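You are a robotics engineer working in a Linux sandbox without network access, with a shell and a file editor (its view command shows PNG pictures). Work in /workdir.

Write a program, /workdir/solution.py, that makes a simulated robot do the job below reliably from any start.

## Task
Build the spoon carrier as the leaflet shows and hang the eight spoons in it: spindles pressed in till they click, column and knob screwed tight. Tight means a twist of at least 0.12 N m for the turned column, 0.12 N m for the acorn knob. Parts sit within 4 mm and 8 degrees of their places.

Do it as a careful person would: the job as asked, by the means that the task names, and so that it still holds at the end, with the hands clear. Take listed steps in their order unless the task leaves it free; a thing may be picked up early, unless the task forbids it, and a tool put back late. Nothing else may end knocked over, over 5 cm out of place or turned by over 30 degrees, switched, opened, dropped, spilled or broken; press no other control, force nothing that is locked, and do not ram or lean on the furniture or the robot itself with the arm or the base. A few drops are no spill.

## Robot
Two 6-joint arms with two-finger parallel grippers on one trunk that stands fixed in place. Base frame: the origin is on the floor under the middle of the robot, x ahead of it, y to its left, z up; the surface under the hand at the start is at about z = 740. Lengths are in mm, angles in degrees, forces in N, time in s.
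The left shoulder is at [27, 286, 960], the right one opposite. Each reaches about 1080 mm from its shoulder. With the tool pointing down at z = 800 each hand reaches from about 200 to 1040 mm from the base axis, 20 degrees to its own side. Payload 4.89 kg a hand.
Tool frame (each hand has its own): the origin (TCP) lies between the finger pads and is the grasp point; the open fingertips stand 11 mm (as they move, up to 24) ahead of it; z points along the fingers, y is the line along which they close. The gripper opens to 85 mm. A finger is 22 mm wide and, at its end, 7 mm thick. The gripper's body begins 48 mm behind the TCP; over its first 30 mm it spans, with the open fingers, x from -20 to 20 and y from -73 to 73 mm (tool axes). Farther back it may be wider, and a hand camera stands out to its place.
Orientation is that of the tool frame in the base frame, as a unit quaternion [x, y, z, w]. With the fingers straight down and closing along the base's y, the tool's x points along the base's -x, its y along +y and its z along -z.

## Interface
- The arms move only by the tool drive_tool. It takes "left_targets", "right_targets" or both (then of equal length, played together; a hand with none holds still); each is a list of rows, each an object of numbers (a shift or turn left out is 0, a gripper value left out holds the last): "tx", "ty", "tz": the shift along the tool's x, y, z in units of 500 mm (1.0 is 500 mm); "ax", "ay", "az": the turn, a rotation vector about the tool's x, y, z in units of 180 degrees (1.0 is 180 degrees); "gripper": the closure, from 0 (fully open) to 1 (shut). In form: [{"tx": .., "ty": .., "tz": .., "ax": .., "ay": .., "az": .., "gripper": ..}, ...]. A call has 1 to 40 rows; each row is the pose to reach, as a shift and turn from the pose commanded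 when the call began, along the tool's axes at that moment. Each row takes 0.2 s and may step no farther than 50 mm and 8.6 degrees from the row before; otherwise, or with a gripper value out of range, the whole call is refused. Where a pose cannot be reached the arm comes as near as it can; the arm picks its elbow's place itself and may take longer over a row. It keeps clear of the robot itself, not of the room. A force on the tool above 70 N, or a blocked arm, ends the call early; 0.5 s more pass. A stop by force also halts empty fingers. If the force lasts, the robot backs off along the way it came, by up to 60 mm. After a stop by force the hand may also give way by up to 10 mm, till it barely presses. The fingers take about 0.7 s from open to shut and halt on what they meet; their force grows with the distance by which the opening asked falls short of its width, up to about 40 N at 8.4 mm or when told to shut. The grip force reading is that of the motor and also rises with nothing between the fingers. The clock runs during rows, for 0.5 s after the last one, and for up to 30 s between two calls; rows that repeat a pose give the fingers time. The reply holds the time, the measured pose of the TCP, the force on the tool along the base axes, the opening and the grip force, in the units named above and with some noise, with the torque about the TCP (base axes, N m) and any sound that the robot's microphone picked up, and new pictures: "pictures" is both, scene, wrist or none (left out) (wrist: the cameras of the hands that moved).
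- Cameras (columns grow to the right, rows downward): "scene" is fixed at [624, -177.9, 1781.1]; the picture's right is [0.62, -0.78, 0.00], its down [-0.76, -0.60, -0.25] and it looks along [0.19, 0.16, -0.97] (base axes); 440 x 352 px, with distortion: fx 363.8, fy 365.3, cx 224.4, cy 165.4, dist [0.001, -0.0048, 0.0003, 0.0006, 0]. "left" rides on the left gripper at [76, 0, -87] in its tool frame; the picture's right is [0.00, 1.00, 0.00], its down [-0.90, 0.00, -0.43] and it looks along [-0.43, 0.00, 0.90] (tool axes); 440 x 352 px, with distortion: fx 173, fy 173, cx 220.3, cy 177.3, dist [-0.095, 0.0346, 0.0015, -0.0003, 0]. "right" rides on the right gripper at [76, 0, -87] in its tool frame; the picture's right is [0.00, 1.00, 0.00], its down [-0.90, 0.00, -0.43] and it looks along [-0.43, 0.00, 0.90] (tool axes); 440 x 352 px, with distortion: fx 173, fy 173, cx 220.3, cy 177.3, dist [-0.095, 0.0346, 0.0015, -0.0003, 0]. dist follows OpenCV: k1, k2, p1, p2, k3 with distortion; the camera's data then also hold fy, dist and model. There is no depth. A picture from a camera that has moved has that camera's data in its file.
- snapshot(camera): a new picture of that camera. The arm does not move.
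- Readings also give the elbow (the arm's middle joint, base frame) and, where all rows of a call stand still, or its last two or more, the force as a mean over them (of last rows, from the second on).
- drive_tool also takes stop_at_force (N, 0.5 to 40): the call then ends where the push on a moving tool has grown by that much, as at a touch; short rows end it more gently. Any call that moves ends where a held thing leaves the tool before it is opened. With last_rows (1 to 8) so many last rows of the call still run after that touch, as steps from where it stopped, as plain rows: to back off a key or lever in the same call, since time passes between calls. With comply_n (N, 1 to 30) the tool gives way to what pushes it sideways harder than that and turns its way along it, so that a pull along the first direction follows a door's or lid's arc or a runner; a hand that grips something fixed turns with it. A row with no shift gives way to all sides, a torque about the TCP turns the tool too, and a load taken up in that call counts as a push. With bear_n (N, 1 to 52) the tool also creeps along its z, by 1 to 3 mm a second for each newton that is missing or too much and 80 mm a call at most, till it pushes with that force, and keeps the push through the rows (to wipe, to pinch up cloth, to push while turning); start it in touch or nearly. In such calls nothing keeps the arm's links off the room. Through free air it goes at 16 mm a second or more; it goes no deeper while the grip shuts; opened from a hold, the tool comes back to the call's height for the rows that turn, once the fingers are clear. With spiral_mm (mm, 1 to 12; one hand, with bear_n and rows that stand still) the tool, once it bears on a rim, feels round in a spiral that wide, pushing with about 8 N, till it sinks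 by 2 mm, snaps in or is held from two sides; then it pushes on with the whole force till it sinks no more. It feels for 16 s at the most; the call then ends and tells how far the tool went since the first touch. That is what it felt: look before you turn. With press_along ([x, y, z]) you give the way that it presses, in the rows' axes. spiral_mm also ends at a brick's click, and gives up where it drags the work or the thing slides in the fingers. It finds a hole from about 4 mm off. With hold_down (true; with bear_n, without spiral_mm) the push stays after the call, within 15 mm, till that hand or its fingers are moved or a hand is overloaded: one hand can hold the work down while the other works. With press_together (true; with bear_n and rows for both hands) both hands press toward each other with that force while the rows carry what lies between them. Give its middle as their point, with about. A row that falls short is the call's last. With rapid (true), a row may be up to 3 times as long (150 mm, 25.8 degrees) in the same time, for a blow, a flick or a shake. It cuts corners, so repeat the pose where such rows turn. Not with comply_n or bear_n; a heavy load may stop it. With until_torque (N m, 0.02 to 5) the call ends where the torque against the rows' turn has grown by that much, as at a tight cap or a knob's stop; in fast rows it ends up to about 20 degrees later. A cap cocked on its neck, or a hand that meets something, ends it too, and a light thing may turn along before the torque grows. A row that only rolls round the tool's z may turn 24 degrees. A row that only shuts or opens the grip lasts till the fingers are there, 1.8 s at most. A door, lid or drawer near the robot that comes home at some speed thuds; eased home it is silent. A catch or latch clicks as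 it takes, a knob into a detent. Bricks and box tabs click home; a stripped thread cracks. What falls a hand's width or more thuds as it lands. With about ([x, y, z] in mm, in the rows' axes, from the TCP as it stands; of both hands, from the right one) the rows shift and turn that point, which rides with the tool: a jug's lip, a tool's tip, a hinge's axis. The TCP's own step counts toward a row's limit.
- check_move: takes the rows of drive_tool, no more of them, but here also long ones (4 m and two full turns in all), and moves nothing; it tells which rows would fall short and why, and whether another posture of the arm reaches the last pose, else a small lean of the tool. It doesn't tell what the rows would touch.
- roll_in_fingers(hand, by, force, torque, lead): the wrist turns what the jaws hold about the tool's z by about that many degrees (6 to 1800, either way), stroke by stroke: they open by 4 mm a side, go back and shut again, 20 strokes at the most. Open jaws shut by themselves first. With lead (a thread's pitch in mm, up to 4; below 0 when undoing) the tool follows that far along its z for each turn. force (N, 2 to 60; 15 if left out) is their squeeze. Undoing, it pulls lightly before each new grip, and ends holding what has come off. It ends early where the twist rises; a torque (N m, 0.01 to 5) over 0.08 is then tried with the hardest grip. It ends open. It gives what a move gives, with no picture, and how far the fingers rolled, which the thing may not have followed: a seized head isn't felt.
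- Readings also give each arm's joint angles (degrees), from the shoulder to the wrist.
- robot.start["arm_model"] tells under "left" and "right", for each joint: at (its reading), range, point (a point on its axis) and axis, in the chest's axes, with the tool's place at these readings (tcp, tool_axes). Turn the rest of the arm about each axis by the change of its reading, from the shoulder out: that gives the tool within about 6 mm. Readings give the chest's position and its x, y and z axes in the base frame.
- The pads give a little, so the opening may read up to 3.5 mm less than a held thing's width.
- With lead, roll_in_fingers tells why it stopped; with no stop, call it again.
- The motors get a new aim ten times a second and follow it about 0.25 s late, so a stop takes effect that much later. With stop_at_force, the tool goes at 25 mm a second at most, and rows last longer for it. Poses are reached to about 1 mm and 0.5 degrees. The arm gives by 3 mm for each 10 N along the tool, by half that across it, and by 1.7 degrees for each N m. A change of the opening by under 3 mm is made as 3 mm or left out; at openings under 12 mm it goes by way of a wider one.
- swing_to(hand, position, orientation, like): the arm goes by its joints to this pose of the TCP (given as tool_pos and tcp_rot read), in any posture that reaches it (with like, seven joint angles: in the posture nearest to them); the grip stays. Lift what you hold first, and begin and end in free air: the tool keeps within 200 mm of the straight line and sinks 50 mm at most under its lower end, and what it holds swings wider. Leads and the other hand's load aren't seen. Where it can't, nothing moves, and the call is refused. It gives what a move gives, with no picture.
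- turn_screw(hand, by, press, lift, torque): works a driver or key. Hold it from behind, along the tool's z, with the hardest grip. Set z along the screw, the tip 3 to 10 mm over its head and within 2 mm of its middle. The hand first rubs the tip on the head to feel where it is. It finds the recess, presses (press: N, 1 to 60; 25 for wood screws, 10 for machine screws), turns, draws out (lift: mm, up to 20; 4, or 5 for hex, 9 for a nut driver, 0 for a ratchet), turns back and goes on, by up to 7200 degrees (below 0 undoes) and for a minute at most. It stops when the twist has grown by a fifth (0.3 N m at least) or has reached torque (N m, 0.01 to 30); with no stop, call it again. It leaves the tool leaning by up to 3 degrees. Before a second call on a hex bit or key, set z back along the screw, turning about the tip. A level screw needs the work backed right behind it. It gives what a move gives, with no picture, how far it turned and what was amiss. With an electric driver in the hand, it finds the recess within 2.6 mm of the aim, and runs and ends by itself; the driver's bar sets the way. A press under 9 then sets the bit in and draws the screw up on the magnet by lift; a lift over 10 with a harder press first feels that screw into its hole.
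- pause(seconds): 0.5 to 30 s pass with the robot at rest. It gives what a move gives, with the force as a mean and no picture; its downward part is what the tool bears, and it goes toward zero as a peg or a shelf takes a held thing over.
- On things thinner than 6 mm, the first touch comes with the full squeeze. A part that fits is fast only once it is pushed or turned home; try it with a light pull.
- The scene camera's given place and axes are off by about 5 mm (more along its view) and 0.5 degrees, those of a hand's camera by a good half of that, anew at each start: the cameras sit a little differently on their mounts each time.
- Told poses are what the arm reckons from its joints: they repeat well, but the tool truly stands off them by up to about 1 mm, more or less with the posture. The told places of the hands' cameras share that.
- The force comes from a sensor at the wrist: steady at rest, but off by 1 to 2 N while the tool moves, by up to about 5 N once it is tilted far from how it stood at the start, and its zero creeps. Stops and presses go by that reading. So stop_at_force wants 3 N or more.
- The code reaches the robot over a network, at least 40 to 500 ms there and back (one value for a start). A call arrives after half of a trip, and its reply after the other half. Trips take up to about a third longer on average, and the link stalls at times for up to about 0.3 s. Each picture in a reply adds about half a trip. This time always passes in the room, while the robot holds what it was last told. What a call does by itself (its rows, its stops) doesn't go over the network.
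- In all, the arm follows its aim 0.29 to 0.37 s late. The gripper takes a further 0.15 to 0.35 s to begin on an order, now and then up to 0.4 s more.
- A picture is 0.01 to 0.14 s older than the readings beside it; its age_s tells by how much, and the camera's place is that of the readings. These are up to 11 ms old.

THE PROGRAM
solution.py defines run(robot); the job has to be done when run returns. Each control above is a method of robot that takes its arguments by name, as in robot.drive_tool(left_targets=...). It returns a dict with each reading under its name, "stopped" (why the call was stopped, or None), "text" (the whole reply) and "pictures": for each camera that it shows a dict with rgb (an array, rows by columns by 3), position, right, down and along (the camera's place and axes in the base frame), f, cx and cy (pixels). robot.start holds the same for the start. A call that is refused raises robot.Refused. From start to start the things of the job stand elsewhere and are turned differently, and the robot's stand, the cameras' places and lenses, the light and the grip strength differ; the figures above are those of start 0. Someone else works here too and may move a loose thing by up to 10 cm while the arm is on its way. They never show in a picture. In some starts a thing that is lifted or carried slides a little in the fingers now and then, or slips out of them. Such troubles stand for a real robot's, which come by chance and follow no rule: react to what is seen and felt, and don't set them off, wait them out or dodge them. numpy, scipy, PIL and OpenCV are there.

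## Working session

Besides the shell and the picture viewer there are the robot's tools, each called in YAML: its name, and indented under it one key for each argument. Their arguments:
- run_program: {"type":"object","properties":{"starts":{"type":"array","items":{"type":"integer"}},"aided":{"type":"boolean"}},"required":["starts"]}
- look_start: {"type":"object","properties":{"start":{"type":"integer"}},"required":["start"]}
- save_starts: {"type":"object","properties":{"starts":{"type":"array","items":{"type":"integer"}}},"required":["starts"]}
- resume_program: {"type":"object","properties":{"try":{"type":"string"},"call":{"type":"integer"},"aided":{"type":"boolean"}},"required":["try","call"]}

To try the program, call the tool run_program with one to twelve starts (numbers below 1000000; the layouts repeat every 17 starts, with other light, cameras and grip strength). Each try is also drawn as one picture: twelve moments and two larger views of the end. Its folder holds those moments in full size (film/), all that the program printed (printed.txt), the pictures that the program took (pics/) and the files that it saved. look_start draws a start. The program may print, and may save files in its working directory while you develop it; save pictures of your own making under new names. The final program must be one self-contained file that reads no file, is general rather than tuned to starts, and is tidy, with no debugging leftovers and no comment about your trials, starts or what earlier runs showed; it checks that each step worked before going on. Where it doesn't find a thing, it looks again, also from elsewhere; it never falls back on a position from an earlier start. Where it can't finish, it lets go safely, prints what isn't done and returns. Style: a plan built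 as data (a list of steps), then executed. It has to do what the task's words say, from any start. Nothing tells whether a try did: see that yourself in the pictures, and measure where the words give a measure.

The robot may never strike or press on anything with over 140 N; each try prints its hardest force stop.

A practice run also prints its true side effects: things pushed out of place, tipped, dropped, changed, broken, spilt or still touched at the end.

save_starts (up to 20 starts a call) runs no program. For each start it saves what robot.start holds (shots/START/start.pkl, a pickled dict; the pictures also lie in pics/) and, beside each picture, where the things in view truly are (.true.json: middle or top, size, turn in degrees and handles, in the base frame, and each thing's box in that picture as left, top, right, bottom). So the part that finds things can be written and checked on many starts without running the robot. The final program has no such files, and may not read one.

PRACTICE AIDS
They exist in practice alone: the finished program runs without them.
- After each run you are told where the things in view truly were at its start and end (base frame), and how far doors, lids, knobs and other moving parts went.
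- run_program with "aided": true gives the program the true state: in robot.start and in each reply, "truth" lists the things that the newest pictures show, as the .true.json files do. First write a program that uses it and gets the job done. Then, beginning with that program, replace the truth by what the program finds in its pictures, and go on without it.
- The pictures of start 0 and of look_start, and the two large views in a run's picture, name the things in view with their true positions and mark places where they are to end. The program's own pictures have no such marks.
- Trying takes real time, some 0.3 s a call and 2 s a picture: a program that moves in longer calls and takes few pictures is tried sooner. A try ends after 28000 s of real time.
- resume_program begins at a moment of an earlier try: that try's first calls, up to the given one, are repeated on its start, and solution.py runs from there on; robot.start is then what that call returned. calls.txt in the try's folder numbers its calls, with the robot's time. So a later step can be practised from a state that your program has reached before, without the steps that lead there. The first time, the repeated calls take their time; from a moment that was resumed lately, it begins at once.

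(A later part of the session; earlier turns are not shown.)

run_program:
  starts: [112,147,148,149,150,151,152,153,154,155,156,157]
  aided: true

```text
start 112: the program ran to its end; ended at 1641 s after 568 calls; force stops 0; side effects: none; picture: runs/049_start112/film.png
truly, at the start (base frame, mm): round foot middle [984.0, 77.0, 766.0], turned 92.0 degrees; slotted wheel middle [706.0, 317.0, 751.0], turned -34.0 degrees; small wheel middle [772.0, 79.0, 751.0], turned 94.0 degrees; boxwood spoon middle [860.0, -134.0, 829.0], turned -113.0 degrees; boxwood spoon middle [838.0, -186.0, 829.0], turned -113.0 degrees; boxwood spoon middle [816.0, -237.0, 829.0], turned -113.0 degrees; boxwood spoon middle [794.0, -289.0, 829.0], turned -113.0 degrees; boxwood spoon middle [912.0, -156.0, 829.0], turned -113.0 degrees; boxwood spoon middle [890.0, -208.0, 829.0], turned -113.0 degrees; boxwood spoon middle [868.0, -259.0, 829.0], turned -113.0 degrees; boxwood spoon middle [846.0, -311.0, 829.0], turned -113.0 degrees; turned column middle [1016.0, 288.0, 770.0], turned -70.0 degrees; acorn knob middle [709.0, -126.0, 753.0], turned -157.0 degrees; turned spindle middle [878.0, 334.0, 781.0], turned -91.0 degrees; turned spindle middle [878.0, 296.0, 781.0], turned -91.0 degrees; turned spindle middle [877.0, 258.0, 781.0], turned -91.0 degrees
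truly, at the end (base frame, mm): round foot middle [692.0, 12.0, 766.0], turned 78.0 degrees; slotted wheel middle [692.0, 12.0, 865.0], turned -129.0 degrees; small wheel middle [692.0, 12.0, 927.0], turned 141.0 degrees; boxwood spoon middle [639.0, 57.0, 844.0], turned -131.0 degrees; boxwood spoon middle [699.0, -57.0, 844.0], turned 6.0 degrees; boxwood spoon middle [623.0, 6.0, 844.0], turned -85.0 degrees; boxwood spoon middle [647.0, -42.0, 844.0], turned -40.0 degrees; boxwood spoon middle [746.0, -31.0, 843.0], turned 51.0 degrees; boxwood spoon middle [686.0, 81.0, 843.0], turned -176.0 degrees; boxwood spoon middle [761.0, 19.0, 843.0], turned 94.0 degrees; boxwood spoon middle [737.0, 67.0, 843.0], turned 139.0 degrees; turned column middle [692.0, 12.0, 865.0], turned -163.0 degrees; acorn knob middle [692.0, 12.0, 958.0], turned -155.0 degrees; turned spindle middle [712.0, -24.0, 890.0], turned 126.0 degrees; turned spindle middle [656.0, -8.0, 890.0], turned -100.0 degrees; turned spindle middle [728.0, 32.0, 890.0], turned 22.0 degrees
DONE 1641.2

start 147: the program ran to its end; ended at 1326 s after 489 calls; force stops 0; side effects: none; picture: runs/049_start147/film.png
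truly, at the start (base frame, mm): round foot middle [687.0, -292.0, 766.0], turned 144.0 degrees; slotted wheel middle [729.0, 429.0, 751.0], turned -150.0 degrees; small wheel middle [722.0, 149.0, 751.0], turned 37.0 degrees; boxwood spoon middle [841.0, -193.0, 829.0], turned -82.0 degrees; boxwood spoon middle [848.0, -248.0, 829.0], turned -82.0 degrees; boxwood spoon middle [856.0, -304.0, 829.0], turned -82.0 degrees; boxwood spoon middle [864.0, -359.0, 829.0], turned -82.0 degrees; boxwood spoon middle [896.0, -185.0, 829.0], turned -82.0 degrees; boxwood spoon middle [904.0, -241.0, 829.0], turned -82.0 degrees; boxwood spoon middle [911.0, -296.0, 829.0], turned -82.0 degrees; boxwood spoon middle [919.0, -352.0, 829.0], turned -82.0 degrees; turned column middle [965.0, 50.0, 755.0], turned 30.0 degrees; acorn knob middle [829.0, -26.0, 753.0], turned -174.0 degrees; turned spindle middle [895.0, 276.0, 781.0], turned -98.0 degrees; turned spindle middle [890.0, 238.0, 781.0], turned -98.0 degrees; turned spindle middle [885.0, 200.0, 781.0], turned -98.0 degrees
truly, at the end (base frame, mm): round foot middle [693.0, -15.0, 766.0], turned 154.0 degrees; slotted wheel middle [693.0, -15.0, 865.0], turned -138.0 degrees; small wheel middle [693.0, -15.0, 927.0], turned -3.0 degrees; boxwood spoon middle [690.0, -86.0, 844.0], turned -4.0 degrees; boxwood spoon middle [624.0, -11.0, 844.0], turned -95.0 degrees; boxwood spoon middle [641.0, -63.0, 844.0], turned -48.0 degrees; boxwood spoon middle [764.0, -20.0, 844.0], turned 87.0 degrees; boxwood spoon middle [698.0, 56.0, 844.0], turned 177.0 degrees; boxwood spoon middle [740.0, -68.0, 844.0], turned 42.0 degrees; boxwood spoon middle [647.0, 38.0, 844.0], turned -138.0 degrees; turned column middle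 [693.0, -15.0, 865.0], turned 168.0 degrees; acorn knob middle [693.0, -15.0, 958.0], turned 154.0 degrees; turned spindle middle [732.0, -1.0, 890.0], turned -33.0 degrees; turned spindle middle [707.0, -54.0, 890.0], turned 117.0 degrees; turned spindle middle [676.0, -52.0, 890.0], turned -108.0 degrees; turned spindle middle [730.0, -33.0, 890.0], turned -170.0 degrees
DONE 1326.2

start 148: the program ran to its end; ended at 1666 s after 620 calls; force stops 0; side effects: none; picture: runs/049_start148/film.png
truly, at the start (base frame, mm): round foot middle [886.0, 68.0, 766.0], turned -116.0 degrees; slotted wheel middle [701.0, 472.0, 751.0], turned 34.0 degrees; small wheel middle [697.0, 217.0, 751.0], turned 71.0 degrees; boxwood spoon middle [828.0, -126.0, 829.0], turned -107.0 degrees; boxwood spoon middle [812.0, -180.0, 829.0], turned -107.0 degrees; boxwood spoon middle [796.0, -233.0, 829.0], turned -107.0 degrees; boxwood spoon middle [780.0, -287.0, 829.0], turned -107.0 degrees; boxwood spoon middle [882.0, -142.0, 829.0], turned -107.0 degrees; boxwood spoon middle [865.0, -196.0, 829.0], turned -107.0 degrees; boxwood spoon middle [849.0, -249.0, 829.0], turned -107.0 degrees; boxwood spoon middle [833.0, -303.0, 829.0], turned -107.0 degrees; turned column middle [1059.0, 303.0, 755.0], turned 140.0 degrees; acorn knob middle [980.0, -101.0, 753.0], turned -42.0 degrees; turned spindle middle [884.0, 365.0, 781.0], turned -89.0 degrees; turned spindle middle [885.0, 327.0, 781.0], turned -89.0 degrees; turned spindle middle [885.0, 289.0, 781.0], turned -89.0 degrees
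truly, at the end (base frame, mm): round foot middle [692.0, 26.0, 766.0], turned -103.0 degrees; slotted wheel middle [693.0, 25.0, 865.0], turned -72.0 degrees; small wheel middle [693.0, 26.0, 927.0], turned 63.0 degrees; boxwood spoon middle [761.0, 46.0, 843.0], turned 108.0 degrees; boxwood spoon middle [625.0, 4.0, 843.0], turned -71.0 degrees; boxwood spoon middle [660.0, -38.0, 843.0], turned -27.0 degrees; boxwood spoon middle [630.0, 58.0, 843.0], turned -119.0 degrees; boxwood spoon middle [714.0, -42.0, 843.0], turned 18.0 degrees; boxwood spoon middle [672.0, 93.0, 843.0], turned -162.0 degrees; boxwood spoon middle [756.0, -8.0, 843.0], turned 63.0 degrees; boxwood spoon middle [725.0, 88.0, 843.0], turned 153.0 degrees; turned column middle [692.0, 26.0, 865.0], turned -32.0 degrees; acorn knob middle [692.0, 26.0, 958.0], turned 116.0 degrees; turned spindle middle [719.0, -6.0, 890.0], turned 137.0 degrees; turned spindle middle [724.0, 52.0, 890.0], turned 174.0 degrees; turned spindle middle [734.0, 22.0, 890.0], turned -57.0 degrees
DONE 1665.9

start 149: the program ran to its end; ended at 1422 s after 496 calls; force stops 0; side effects: none; picture: runs/049_start149/film.png
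truly, at the start (base frame, mm): round foot middle [776.0, 86.0, 766.0], turned 96.0 degrees; slotted wheel middle [703.0, 564.0, 751.0], turned 155.0 degrees; small wheel middle [751.0, 260.0, 751.0], turned 154.0 degrees; boxwood spoon middle [800.0, -111.0, 829.0], turned -72.0 degrees; boxwood spoon middle [818.0, -164.0, 829.0], turned -72.0 degrees; boxwood spoon middle [835.0, -217.0, 829.0], turned -72.0 degrees; boxwood spoon middle [853.0, -271.0, 829.0], turned -72.0 degrees; boxwood spoon middle [853.0, -93.0, 829.0], turned -72.0 degrees; boxwood spoon middle [871.0, -147.0, 829.0], turned -72.0 degrees; boxwood spoon middle [888.0, -200.0, 829.0], turned -72.0 degrees; boxwood spoon middle [906.0, -253.0, 829.0], turned -72.0 degrees; turned column middle [909.0, 482.0, 761.0], turned 30.0 degrees; acorn knob middle [925.0, 23.0, 753.0], turned -54.0 degrees; turned spindle middle [884.0, 358.0, 781.0], turned -96.0 degrees; turned spindle middle [880.0, 320.0, 781.0], turned -96.0 degrees; turned spindle middle [876.0, 282.0, 781.0], turned -96.0 degrees
truly, at the end (base frame, mm): round foot middle [691.0, 56.0, 766.0], turned 100.0 degrees; slotted wheel middle [690.0, 56.0, 865.0], turned 8.0 degrees; small wheel middle [691.0, 56.0, 927.0], turned 98.0 degrees; boxwood spoon middle [758.0, 66.0, 843.0], turned 97.0 degrees; boxwood spoon middle [731.0, 112.0, 843.0], turned 140.0 degrees; boxwood spoon middle [646.0, 0.0, 843.0], turned -37.0 degrees; boxwood spoon middle [620.0, 47.0, 843.0], turned -83.0 degrees; boxwood spoon middle [636.0, 99.0, 843.0], turned -128.0 degrees; boxwood spoon middle [681.0, 126.0, 843.0], turned -173.0 degrees; boxwood spoon middle [746.0, 12.0, 843.0], turned 53.0 degrees; boxwood spoon middle [700.0, -14.0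, 843.0], turned 8.0 degrees; turned column middle [691.0, 56.0, 865.0], turned 126.0 degrees; acorn knob middle [691.0, 56.0, 958.0], turned 52.0 degrees; turned spindle middle [711.0, 20.0, 890.0], turned 126.0 degrees; turned spindle middle [680.0, 16.0, 890.0], turned -99.0 degrees; turned spindle middle [730.0, 45.0, 890.0], turned -162.0 degrees
DONE 1421.8

start 150: the program ran to its end; ended at 1386 s after 478 calls; force stops 0; side effects: none; picture: runs/049_start150/film.png
truly, at the start (base frame, mm): round foot middle [998.0, -7.0, 766.0], turned -94.0 degrees; slotted wheel middle [721.0, 444.0, 751.0], turned -132.0 degrees; small wheel middle [737.0, 215.0, 751.0], turned -1.0 degrees; boxwood spoon middle [687.0, -101.0, 829.0], turned -57.0 degrees; boxwood spoon middle [717.0, -149.0, 829.0], turned -57.0 degrees; boxwood spoon middle [747.0, -196.0, 829.0], turned -57.0 degrees; boxwood spoon middle [777.0, -243.0, 829.0], turned -57.0 degrees; boxwood spoon middle [734.0, -71.0, 829.0], turned -57.0 degrees; boxwood spoon middle [764.0, -118.0, 829.0], turned -57.0 degrees; boxwood spoon middle [794.0, -166.0, 829.0], turned -57.0 degrees; boxwood spoon middle [824.0, -213.0, 829.0], turned -57.0 degrees; turned column middle [859.0, 143.0, 755.0], turned -155.0 degrees; acorn knob middle [730.0, 101.0, 753.0], turned -153.0 degrees; turned spindle middle [879.0, 341.0, 781.0], turned -89.0 degrees; turned spindle middle [879.0, 303.0, 781.0], turned -89.0 degrees; turned spindle middle [880.0, 265.0, 781.0], turned -89.0 degrees
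truly, at the end (base frame, mm): round foot middle [684.0, 95.0, 766.0], turned 144.0 degrees; slotted wheel middle [684.0, 95.0, 865.0], turned -134.0 degrees; small wheel middle [683.0, 95.0, 927.0], turned 91.0 degrees; boxwood spoon middle [635.0, 44.0, 844.0], turned -45.0 degrees; boxwood spoon middle [733.0, 145.0, 844.0], turned 136.0 degrees; boxwood spoon middle [614.0, 94.0, 844.0], turned -91.0 degrees; boxwood spoon middle [683.0, 166.0, 844.0], turned -178.0 degrees; boxwood spoon middle [755.0, 97.0, 844.0], turned 91.0 degrees; boxwood spoon middle [734.0, 46.0, 844.0], turned 46.0 degrees; boxwood spoon middle [686.0, 24.0, 844.0], turned 1.0 degrees; boxwood spoon middle [634.0, 144.0, 844.0], turned -134.0 degrees; turned column middle [684.0, 95.0, 865.0], turned -139.0 degrees; acorn knob middle [684.0, 95.0, 958.0], turned -46.0 degrees; turned spindle middle [699.0, 134.0, 890.0], turned -163.0 degrees; turned spindle middle [722.0, 80.0, 890.0], turned -163.0 degrees; turned spindle middle [722.0, 112.0, 890.0], turned -28.0 degrees
DONE 1385.9

start 151: the program ran to its end; ended at 1936 s after 907 calls; force stops 0; side effects: none; picture: runs/049_start151/film.png
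truly, at the start (base frame, mm): round foot middle [904.0, 106.0, 766.0], turned 3.0 degrees; slotted wheel middle [708.0, 500.0, 751.0], turned -173.0 degrees; small wheel middle [700.0, 116.0, 751.0], turned -159.0 degrees; boxwood spoon middle [880.0, -47.0, 829.0], turned -107.0 degrees; boxwood spoon middle [864.0, -101.0, 829.0], turned -107.0 degrees; boxwood spoon middle [848.0, -154.0, 829.0], turned -107.0 degrees; boxwood spoon middle [831.0, -208.0, 829.0], turned -107.0 degrees; boxwood spoon middle [934.0, -63.0, 829.0], turned -107.0 degrees; boxwood spoon middle [917.0, -117.0, 829.0], turned -107.0 degrees; boxwood spoon middle [901.0, -171.0, 829.0], turned -107.0 degrees; boxwood spoon middle [885.0, -224.0, 829.0], turned -107.0 degrees; turned column middle [706.0, 381.0, 756.0], turned -158.0 degrees; acorn knob middle [797.0, -336.0, 753.0], turned -58.0 degrees; turned spindle middle [868.0, 398.0, 781.0], turned -103.0 degrees; turned spindle middle [859.0, 361.0, 781.0], turned -103.0 degrees; turned spindle middle [851.0, 324.0, 781.0], turned -103.0 degrees
truly, at the end (base frame, mm): round foot middle [690.0, -18.0, 766.0], turned -12.0 degrees; slotted wheel middle [689.0, -18.0, 865.0], turned -138.0 degrees; small wheel middle [689.0, -18.0, 927.0], turned -93.0 degrees; boxwood spoon middle [887.0, -222.0, 829.0], turned -107.0 degrees; boxwood spoon middle [864.0, -100.0, 829.0], turned -107.0 degrees; boxwood spoon middle [848.0, -153.0, 829.0], turned -107.0 degrees; boxwood spoon middle [832.0, -207.0, 829.0], turned -107.0 degrees; boxwood spoon middle [934.0, -62.0, 829.0], turned -107.0 degrees; boxwood spoon middle [879.0, -46.0, 829.0], turned -107.0 degrees; boxwood spoon middle [902.0, -169.0, 829.0], turned -107.0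 degrees; boxwood spoon middle [741.0, 28.0, 843.0], turned 131.0 degrees; turned column middle [690.0, -18.0, 865.0], turned 165.0 degrees; acorn knob middle [690.0, -18.0, 958.0], turned 34.0 degrees; turned spindle middle [703.0, -56.0, 890.0], turned 115.0 degrees; turned spindle middle [650.0, -32.0, 890.0], turned -152.0 degrees; turned spindle middle [652.0, 0.0, 890.0], turned -48.0 degrees
NOT DONE hang spoon 2

start 152: the program ran to its end; ended at 1310 s after 459 calls; force stops 0; side effects: none; picture: runs/049_start152/film.png
truly, at the start (base frame, mm): round foot middle [715.0, -196.0, 766.0], turned -84.0 degrees; slotted wheel middle [706.0, 359.0, 751.0], turned -103.0 degrees; small wheel middle [680.0, 125.0, 751.0], turned 21.0 degrees; boxwood spoon middle [828.0, -233.0, 829.0], turned -90.0 degrees; boxwood spoon middle [828.0, -289.0, 829.0], turned -90.0 degrees; boxwood spoon middle [828.0, -345.0, 829.0], turned -90.0 degrees; boxwood spoon middle [828.0, -401.0, 829.0], turned -90.0 degrees; boxwood spoon middle [884.0, -233.0, 829.0], turned -90.0 degrees; boxwood spoon middle [884.0, -289.0, 829.0], turned -90.0 degrees; boxwood spoon middle [884.0, -345.0, 829.0], turned -90.0 degrees; boxwood spoon middle [884.0, -401.0, 829.0], turned -90.0 degrees; turned column middle [855.0, 353.0, 771.0], turned 129.0 degrees; acorn knob middle [871.0, -120.0, 753.0], turned -69.0 degrees; turned spindle middle [888.0, 301.0, 781.0], turned -81.0 degrees; turned spindle middle [894.0, 264.0, 781.0], turned -81.0 degrees; turned spindle middle [900.0, 226.0, 781.0], turned -81.0 degrees
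truly, at the end (base frame, mm): round foot middle [688.0, -14.0, 766.0], turned -92.0 degrees; slotted wheel middle [689.0, -14.0, 865.0], turned -43.0 degrees; small wheel middle [689.0, -14.0, 927.0], turned 47.0 degrees; boxwood spoon middle [760.0, -12.0, 844.0], turned 91.0 degrees; boxwood spoon middle [738.0, 37.0, 844.0], turned 137.0 degrees; boxwood spoon middle [639.0, -65.0, 844.0], turned -44.0 degrees; boxwood spoon middle [618.0, -17.0, 844.0], turned -88.0 degrees; boxwood spoon middle [739.0, -63.0, 844.0], turned 46.0 degrees; boxwood spoon middle [687.0, 56.0, 844.0], turned -178.0 degrees; boxwood spoon middle [638.0, 35.0, 844.0], turned -134.0 degrees; boxwood spoon middle [689.0, -85.0, 844.0], turned 2.0 degrees; turned column middle [688.0, -14.0, 865.0], turned 146.0 degrees; acorn knob middle [688.0, -14.0, 958.0], turned 80.0 degrees; turned spindle middle [674.0, -52.0, 890.0], turned -14.0 degrees; turned spindle middle [705.0, -51.0, 890.0], turned -147.0 degrees; turned spindle middle [726.0, 3.0, 890.0], turned -13.0 degrees
DONE 1309.5

start 153: the program ran to its end; ended at 1436 s after 503 calls; force stops 0; side effects: none; picture: runs/049_start153/film.png
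truly, at the start (base frame, mm): round foot middle [889.0, -42.0, 766.0], turned -79.0 degrees; slotted wheel middle [749.0, 339.0, 751.0], turned -71.0 degrees; small wheel middle [715.0, 21.0, 751.0], turned -55.0 degrees; boxwood spoon middle [831.0, -181.0, 829.0], turned -101.0 degrees; boxwood spoon middle [820.0, -236.0, 829.0], turned -101.0 degrees; boxwood spoon middle [809.0, -291.0, 829.0], turned -101.0 degrees; boxwood spoon middle [798.0, -346.0, 829.0], turned -101.0 degrees; boxwood spoon middle [885.0, -192.0, 829.0], turned -101.0 degrees; boxwood spoon middle [875.0, -247.0, 829.0], turned -101.0 degrees; boxwood spoon middle [864.0, -302.0, 829.0], turned -101.0 degrees; boxwood spoon middle [853.0, -357.0, 829.0], turned -101.0 degrees; turned column middle [987.0, 207.0, 755.0], turned 155.0 degrees; acorn knob middle [976.0, -257.0, 753.0], turned -86.0 degrees; turned spindle middle [913.0, 300.0, 781.0], turned -98.0 degrees; turned spindle middle [907.0, 262.0, 781.0], turned -98.0 degrees; turned spindle middle [902.0, 224.0, 781.0], turned -98.0 degrees
truly, at the end (base frame, mm): round foot middle [674.0, -59.0, 766.0], turned -81.0 degrees; slotted wheel middle [675.0, -58.0, 865.0], turned -54.0 degrees; small wheel middle [675.0, -59.0, 927.0], turned 36.0 degrees; boxwood spoon middle [619.0, -100.0, 844.0], turned -52.0 degrees; boxwood spoon middle [606.0, -47.0, 844.0], turned -99.0 degrees; boxwood spoon middle [664.0, -127.0, 844.0], turned -10.0 degrees; boxwood spoon middle [743.0, -68.0, 844.0], turned 81.0 degrees; boxwood spoon middle [634.0, -2.0, 843.0], turned -144.0 degrees; boxwood spoon middle [716.0, -116.0, 844.0], turned 37.0 degrees; boxwood spoon middle [685.0, 10.0, 843.0], turned 170.0 degrees; boxwood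 spoon middle [730.0, -17.0, 843.0], turned 126.0 degrees; turned column middle [674.0, -59.0, 865.0], turned 63.0 degrees; acorn knob middle [674.0, -59.0, 958.0], turned -179.0 degrees; turned spindle middle [714.0, -49.0, 890.0], turned -52.0 degrees; turned spindle middle [684.0, -98.0, 890.0], turned 110.0 degrees; turned spindle middle [653.0, -94.0, 890.0], turned -112.0 degrees
DONE 1436.1

start 154: the program ran to its end; ended at 1318 s after 478 calls; force stops 0; side effects: none; picture: runs/049_start154/film.png
truly, at the start (base frame, mm): round foot middle [844.0, -57.0, 766.0], turned 92.0 degrees; slotted wheel middle [726.0, 386.0, 751.0], turned 88.0 degrees; small wheel middle [694.0, 228.0, 751.0], turned -87.0 degrees; boxwood spoon middle [771.0, -227.0, 829.0], turned -89.0 degrees; boxwood spoon middle [773.0, -283.0, 829.0], turned -89.0 degrees; boxwood spoon middle [774.0, -339.0, 829.0], turned -89.0 degrees; boxwood spoon middle [776.0, -395.0, 829.0], turned -89.0 degrees; boxwood spoon middle [827.0, -226.0, 829.0], turned -89.0 degrees; boxwood spoon middle [829.0, -282.0, 829.0], turned -89.0 degrees; boxwood spoon middle [830.0, -338.0, 829.0], turned -89.0 degrees; boxwood spoon middle [832.0, -394.0, 829.0], turned -89.0 degrees; turned column middle [925.0, 119.0, 755.0], turned -171.0 degrees; acorn knob middle [976.0, -137.0, 753.0], turned 142.0 degrees; turned spindle middle [914.0, 298.0, 781.0], turned -117.0 degrees; turned spindle middle [897.0, 264.0, 781.0], turned -117.0 degrees; turned spindle middle [879.0, 230.0, 781.0], turned -117.0 degrees
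truly, at the end (base frame, mm): round foot middle [692.0, -16.0, 766.0], turned 91.0 degrees; slotted wheel middle [692.0, -15.0, 865.0], turned 138.0 degrees; small wheel middle [692.0, -16.0, 927.0], turned -132.0 degrees; boxwood spoon middle [743.0, -62.0, 843.0], turned 48.0 degrees; boxwood spoon middle [689.0, 56.0, 843.0], turned -179.0 degrees; boxwood spoon middle [644.0, -67.0, 843.0], turned -42.0 degrees; boxwood spoon middle [621.0, -19.0, 843.0], turned -87.0 degrees; boxwood spoon middle [761.0, -12.0, 843.0], turned 93.0 degrees; boxwood spoon middle [739.0, 38.0, 843.0], turned 138.0 degrees; boxwood spoon middle [640.0, 33.0, 843.0], turned -132.0 degrees; boxwood spoon middle [694.0, -84.0, 843.0], turned 3.0 degrees; turned column middle [692.0, -16.0, 865.0], turned 47.0 degrees; acorn knob middle [692.0, -16.0, 958.0], turned -125.0 degrees; turned spindle middle [729.0, 2.0, 890.0], turned -57.0 degrees; turned spindle middle [709.0, -52.0, 890.0], turned 121.0 degrees; turned spindle middle [678.0, -54.0, 890.0], turned -65.0 degrees
DONE 1318.1

start 155: the program ran to its end; ended at 1400 s after 478 calls; force stops 0; side effects: none; picture: runs/049_start155/film.png
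truly, at the start (base frame, mm): round foot middle [712.0, -194.0, 766.0], turned -174.0 degrees; slotted wheel middle [718.0, 458.0, 751.0], turned -168.0 degrees; small wheel middle [860.0, 64.0, 751.0], turned -31.0 degrees; boxwood spoon middle [843.0, -113.0, 829.0], turned -71.0 degrees; boxwood spoon middle [861.0, -166.0, 829.0], turned -71.0 degrees; boxwood spoon middle [879.0, -219.0, 829.0], turned -71.0 degrees; boxwood spoon middle [897.0, -272.0, 829.0], turned -71.0 degrees; boxwood spoon middle [896.0, -95.0, 829.0], turned -71.0 degrees; boxwood spoon middle [914.0, -148.0, 829.0], turned -71.0 degrees; boxwood spoon middle [932.0, -201.0, 829.0], turned -71.0 degrees; boxwood spoon middle [950.0, -254.0, 829.0], turned -71.0 degrees; turned column middle [643.0, 275.0, 755.0], turned 71.0 degrees; acorn knob middle [737.0, 163.0, 753.0], turned 75.0 degrees; turned spindle middle [862.0, 377.0, 781.0], turned -93.0 degrees; turned spindle middle [860.0, 339.0, 781.0], turned -93.0 degrees; turned spindle middle [858.0, 301.0, 781.0], turned -93.0 degrees
truly, at the end (base frame, mm): round foot middle [693.0, 24.0, 766.0], turned -160.0 degrees; slotted wheel middle [693.0, 24.0, 865.0], turned 106.0 degrees; small wheel middle [693.0, 24.0, 927.0], turned -29.0 degrees; boxwood spoon middle [728.0, 83.0, 844.0], turned 150.0 degrees; boxwood spoon middle [711.0, -43.0, 844.0], turned 14.0 degrees; boxwood spoon middle [658.0, -36.0, 844.0], turned -31.0 degrees; boxwood spoon middle [625.0, 6.0, 844.0], turned -76.0 degrees; boxwood spoon middle [760.0, 41.0, 844.0], turned 106.0 degrees; boxwood spoon middle [753.0, -11.0, 844.0], turned 61.0 degrees; boxwood spoon middle [633.0, 57.0, 844.0], turned -119.0 degrees; boxwood spoon middle [674.0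, 90.0, 844.0], turned -164.0 degrees; turned column middle [693.0, 24.0, 865.0], turned 159.0 degrees; acorn knob middle [693.0, 24.0, 958.0], turned -168.0 degrees; turned spindle middle [718.0, -8.0, 890.0], turned 136.0 degrees; turned spindle middle [661.0, -2.0, 890.0], turned -135.0 degrees; turned spindle middle [688.0, -17.0, 890.0], turned -87.0 degrees
DONE 1400.2

start 156: the program ran to its end; ended at 1789 s after 585 calls; force stops 0; side effects: none; picture: runs/049_start156/film.png
truly, at the start (base frame, mm): round foot middle [899.0, -79.0, 766.0], turned -172.0 degrees; slotted wheel middle [720.0, 287.0, 751.0], turned 171.0 degrees; small wheel middle [704.0, 13.0, 751.0], turned -11.0 degrees; boxwood spoon middle [907.0, -222.0, 829.0], turned -101.0 degrees; boxwood spoon middle [896.0, -277.0, 829.0], turned -101.0 degrees; boxwood spoon middle [885.0, -332.0, 829.0], turned -101.0 degrees; boxwood spoon middle [874.0, -387.0, 829.0], turned -101.0 degrees; boxwood spoon middle [962.0, -233.0, 829.0], turned -101.0 degrees; boxwood spoon middle [951.0, -288.0, 829.0], turned -101.0 degrees; boxwood spoon middle [940.0, -343.0, 829.0], turned -101.0 degrees; boxwood spoon middle [928.0, -398.0, 829.0], turned -101.0 degrees; turned column middle [1019.0, 22.0, 755.0], turned -76.0 degrees; acorn knob middle [706.0, -172.0, 753.0], turned -148.0 degrees; turned spindle middle [859.0, 233.0, 781.0], turned -92.0 degrees; turned spindle middle [858.0, 195.0, 781.0], turned -92.0 degrees; turned spindle middle [856.0, 157.0, 781.0], turned -92.0 degrees
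truly, at the end (base frame, mm): round foot middle [692.0, -15.0, 766.0], turned -168.0 degrees; slotted wheel middle [692.0, -15.0, 865.0], turned -142.0 degrees; small wheel middle [692.0, -15.0, 927.0], turned -7.0 degrees; boxwood spoon middle [735.0, -72.0, 844.0], turned 38.0 degrees; boxwood spoon middle [636.0, -59.0, 844.0], turned -52.0 degrees; boxwood spoon middle [623.0, -5.0, 844.0], turned -98.0 degrees; boxwood spoon middle [747.0, 27.0, 844.0], turned 129.0 degrees; boxwood spoon middle [702.0, 55.0, 844.0], turned 175.0 degrees; boxwood spoon middle [761.0, -25.0, 844.0], turned 84.0 degrees; boxwood spoon middle [683.0, -84.0, 844.0], turned -4.0 degrees; boxwood spoon middle [650.0, 40.0, 844.0], turned -140.0 degrees; turned column middle [692.0, -15.0, 865.0], turned 103.0 degrees; acorn knob middle [692.0, -15.0, 958.0], turned 91.0 degrees; turned spindle middle [728.0, -36.0, 890.0], turned -80.0 degrees; turned spindle middle [732.0, -4.0, 890.0], turned -38.0 degrees; turned spindle middle [703.0, -55.0, 890.0], turned -157.0 degrees
DONE 1789.1

start 157: the program ran to its end; ended at 1551 s after 678 calls; force stops 0; side effects: none; picture: runs/049_start157/film.png
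truly, at the start (base frame, mm): round foot middle [697.0, -8.0, 766.0], turned -163.0 degrees; slotted wheel middle [724.0, 386.0, 751.0], turned -108.0 degrees; small wheel middle [674.0, 215.0, 751.0], turned -1.0 degrees; boxwood spoon middle [881.0, 4.0, 829.0], turned -102.0 degrees; boxwood spoon middle [869.0, -51.0, 829.0], turned -102.0 degrees; boxwood spoon middle [857.0, -106.0, 829.0], turned -102.0 degrees; boxwood spoon middle [845.0, -160.0, 829.0], turned -102.0 degrees; boxwood spoon middle [936.0, -8.0, 829.0], turned -102.0 degrees; boxwood spoon middle [924.0, -63.0, 829.0], turned -102.0 degrees; boxwood spoon middle [912.0, -118.0, 829.0], turned -102.0 degrees; boxwood spoon middle [899.0, -172.0, 829.0], turned -102.0 degrees; turned column middle [775.0, 176.0, 755.0], turned 37.0 degrees; acorn knob middle [748.0, -257.0, 753.0], turned 16.0 degrees; turned spindle middle [919.0, 351.0, 781.0], turned -97.0 degrees; turned spindle middle [914.0, 313.0, 781.0], turned -97.0 degrees; turned spindle middle [909.0, 276.0, 781.0], turned -97.0 degrees
truly, at the end (base frame, mm): round foot middle [694.0, -10.0, 766.0], turned -167.0 degrees; slotted wheel middle [695.0, -10.0, 865.0], turned -109.0 degrees; small wheel middle [695.0, -10.0, 927.0], turned -19.0 degrees; boxwood spoon middle [760.0, -34.0, 844.0], turned 71.0 degrees; boxwood spoon middle [631.0, -40.0, 844.0], turned -62.0 degrees; boxwood spoon middle [628.0, 14.0, 844.0], turned -108.0 degrees; boxwood spoon middle [719.0, 56.0, 844.0], turned 161.0 degrees; boxwood spoon middle [671.0, -77.0, 844.0], turned -19.0 degrees; boxwood spoon middle [666.0, 53.0, 844.0], turned -153.0 degrees; boxwood spoon middle [725.0, -74.0, 844.0], turned 25.0 degrees; boxwood spoon middle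 [757.0, 19.0, 844.0], turned 116.0 degrees; turned column middle [694.0, -10.0, 865.0], turned 152.0 degrees; acorn knob middle [694.0, -10.0, 958.0], turned -134.0 degrees; turned spindle middle [736.0, -8.0, 890.0], turned -64.0 degrees; turned spindle middle [697.0, -51.0, 890.0], turned 106.0 degrees; turned spindle middle [722.0, 21.0, 890.0], turned 176.0 degrees
DONE 1551.4
```

```bash
cd /workdir; ls; grep -c OK tmp/rl1.txt; grep -v OK tmp/rl1.txt | tail; cat lg.sh; wc -l src/*.py sol.py
```

```text
__pycache__
a1.py
a2.py
a3.py
a4.py
a5.py
a6.py
a7.py
a8.py
b1.py
b2.py
b3.py
build.sh
c1.py
c2.py
c3.py
c4.py
c5.py
c6.py
cal1.py
crop.py
data.py
dev.py
dims.py
ds.py
e1.py
e2.py
e3.py
e4.py
ed.py
exp1.py
fake.py
kin.py
lg.sh
lib0.py
lib1.py
lib2.py
m2.py
m3.py
m4.py
meas.py
mk.sh
mont.py
pics
r1.py
r2.py
r3.py
rl.py
runs
shots
sigcheck.py
sol.py
solution.py
src
src_old1
src_old2
src_old3
src_old4
src_old5
start0
t1.py
t2.py
t3.py
t4.py
t5.py
t6.py
t7.py
t8.py
tmp
tt.py
u1.py
u2.py
u3.py
u4.py
u5.py
u6.py
u7.py
u8.py
u9.py
v1.py
v2.py
vw.py
w1.py
w2.py
w3.py
w9.py
x1.py
x2.py
x3.py
x4.py
x5.py
x6.py
x7.py
y1.py
y2.py
z1.py
z2.py
z3.py
z4.py
z5.py
z6.py
z7.py
z8.py
40
While trying to stand the knob ready: no hand gets at the knob.
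While trying to stand the knob ready: no hand gets at the knob.
While trying to stand the knob ready: no hand gets at the knob.
While trying to stand the knob ready: no hand gets at the knob.
While trying to stand the knob ready: no hand gets at the knob.
While trying to stand the knob ready: no hand gets at the knob.
While trying to stand the knob ready: no hand gets at the knob.
While trying to stand the knob ready: no hand gets at the knob.
While trying to stand the knob ready: no hand gets at the knob.
FAIL [692. -16.] 35s 3pics cpu108 foo>:r4/0/0
# usage: sh lg.sh RUN FROMSTEP TOSTEP [all]
d=$(ls -d /workdir/runs/*$1 | tail -1)
awk "/^STEP $2 /,/^STEP $3 /" $d/log.txt | if [ -z "$4" ]; then grep -v "^  [0-9]* .* drive [0-9]*  \|'stop_at_force': 7.*gap [0-9.]*$\|^  search"; else cat; fi | grep -v " look$" | sed -e "s/'lead': 1.25, //" -e "s/np.float64//g" -e "s/; the commanded.*one//" -e "s/; the commanded.*//" -e "s/, 'press_along.*]}/}/" -e "s/stopped in row//" -e "s/the force on the tool changed by as much as was asked/force/" -e "s/<.* attempt/</" -e "s/moved \[0. 0. 0.\] 0.0deg//" -e "s/'stop_at_force': /sf/" -e "s/the .* tool went since the first touch//" -e "s/([a-z]* hand)//" -e "s/  */ /g" | cut -c1-190
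   109 src/a_base.py
    93 src/b_robot.py
   173 src/c_view.py
   282 src/d_parts.py
   174 src/e_fit.py
   319 src/f_plan.py
   136 src/g_arm.py
   492 src/h_job.py
  1778 sol.py
  3556 total
```

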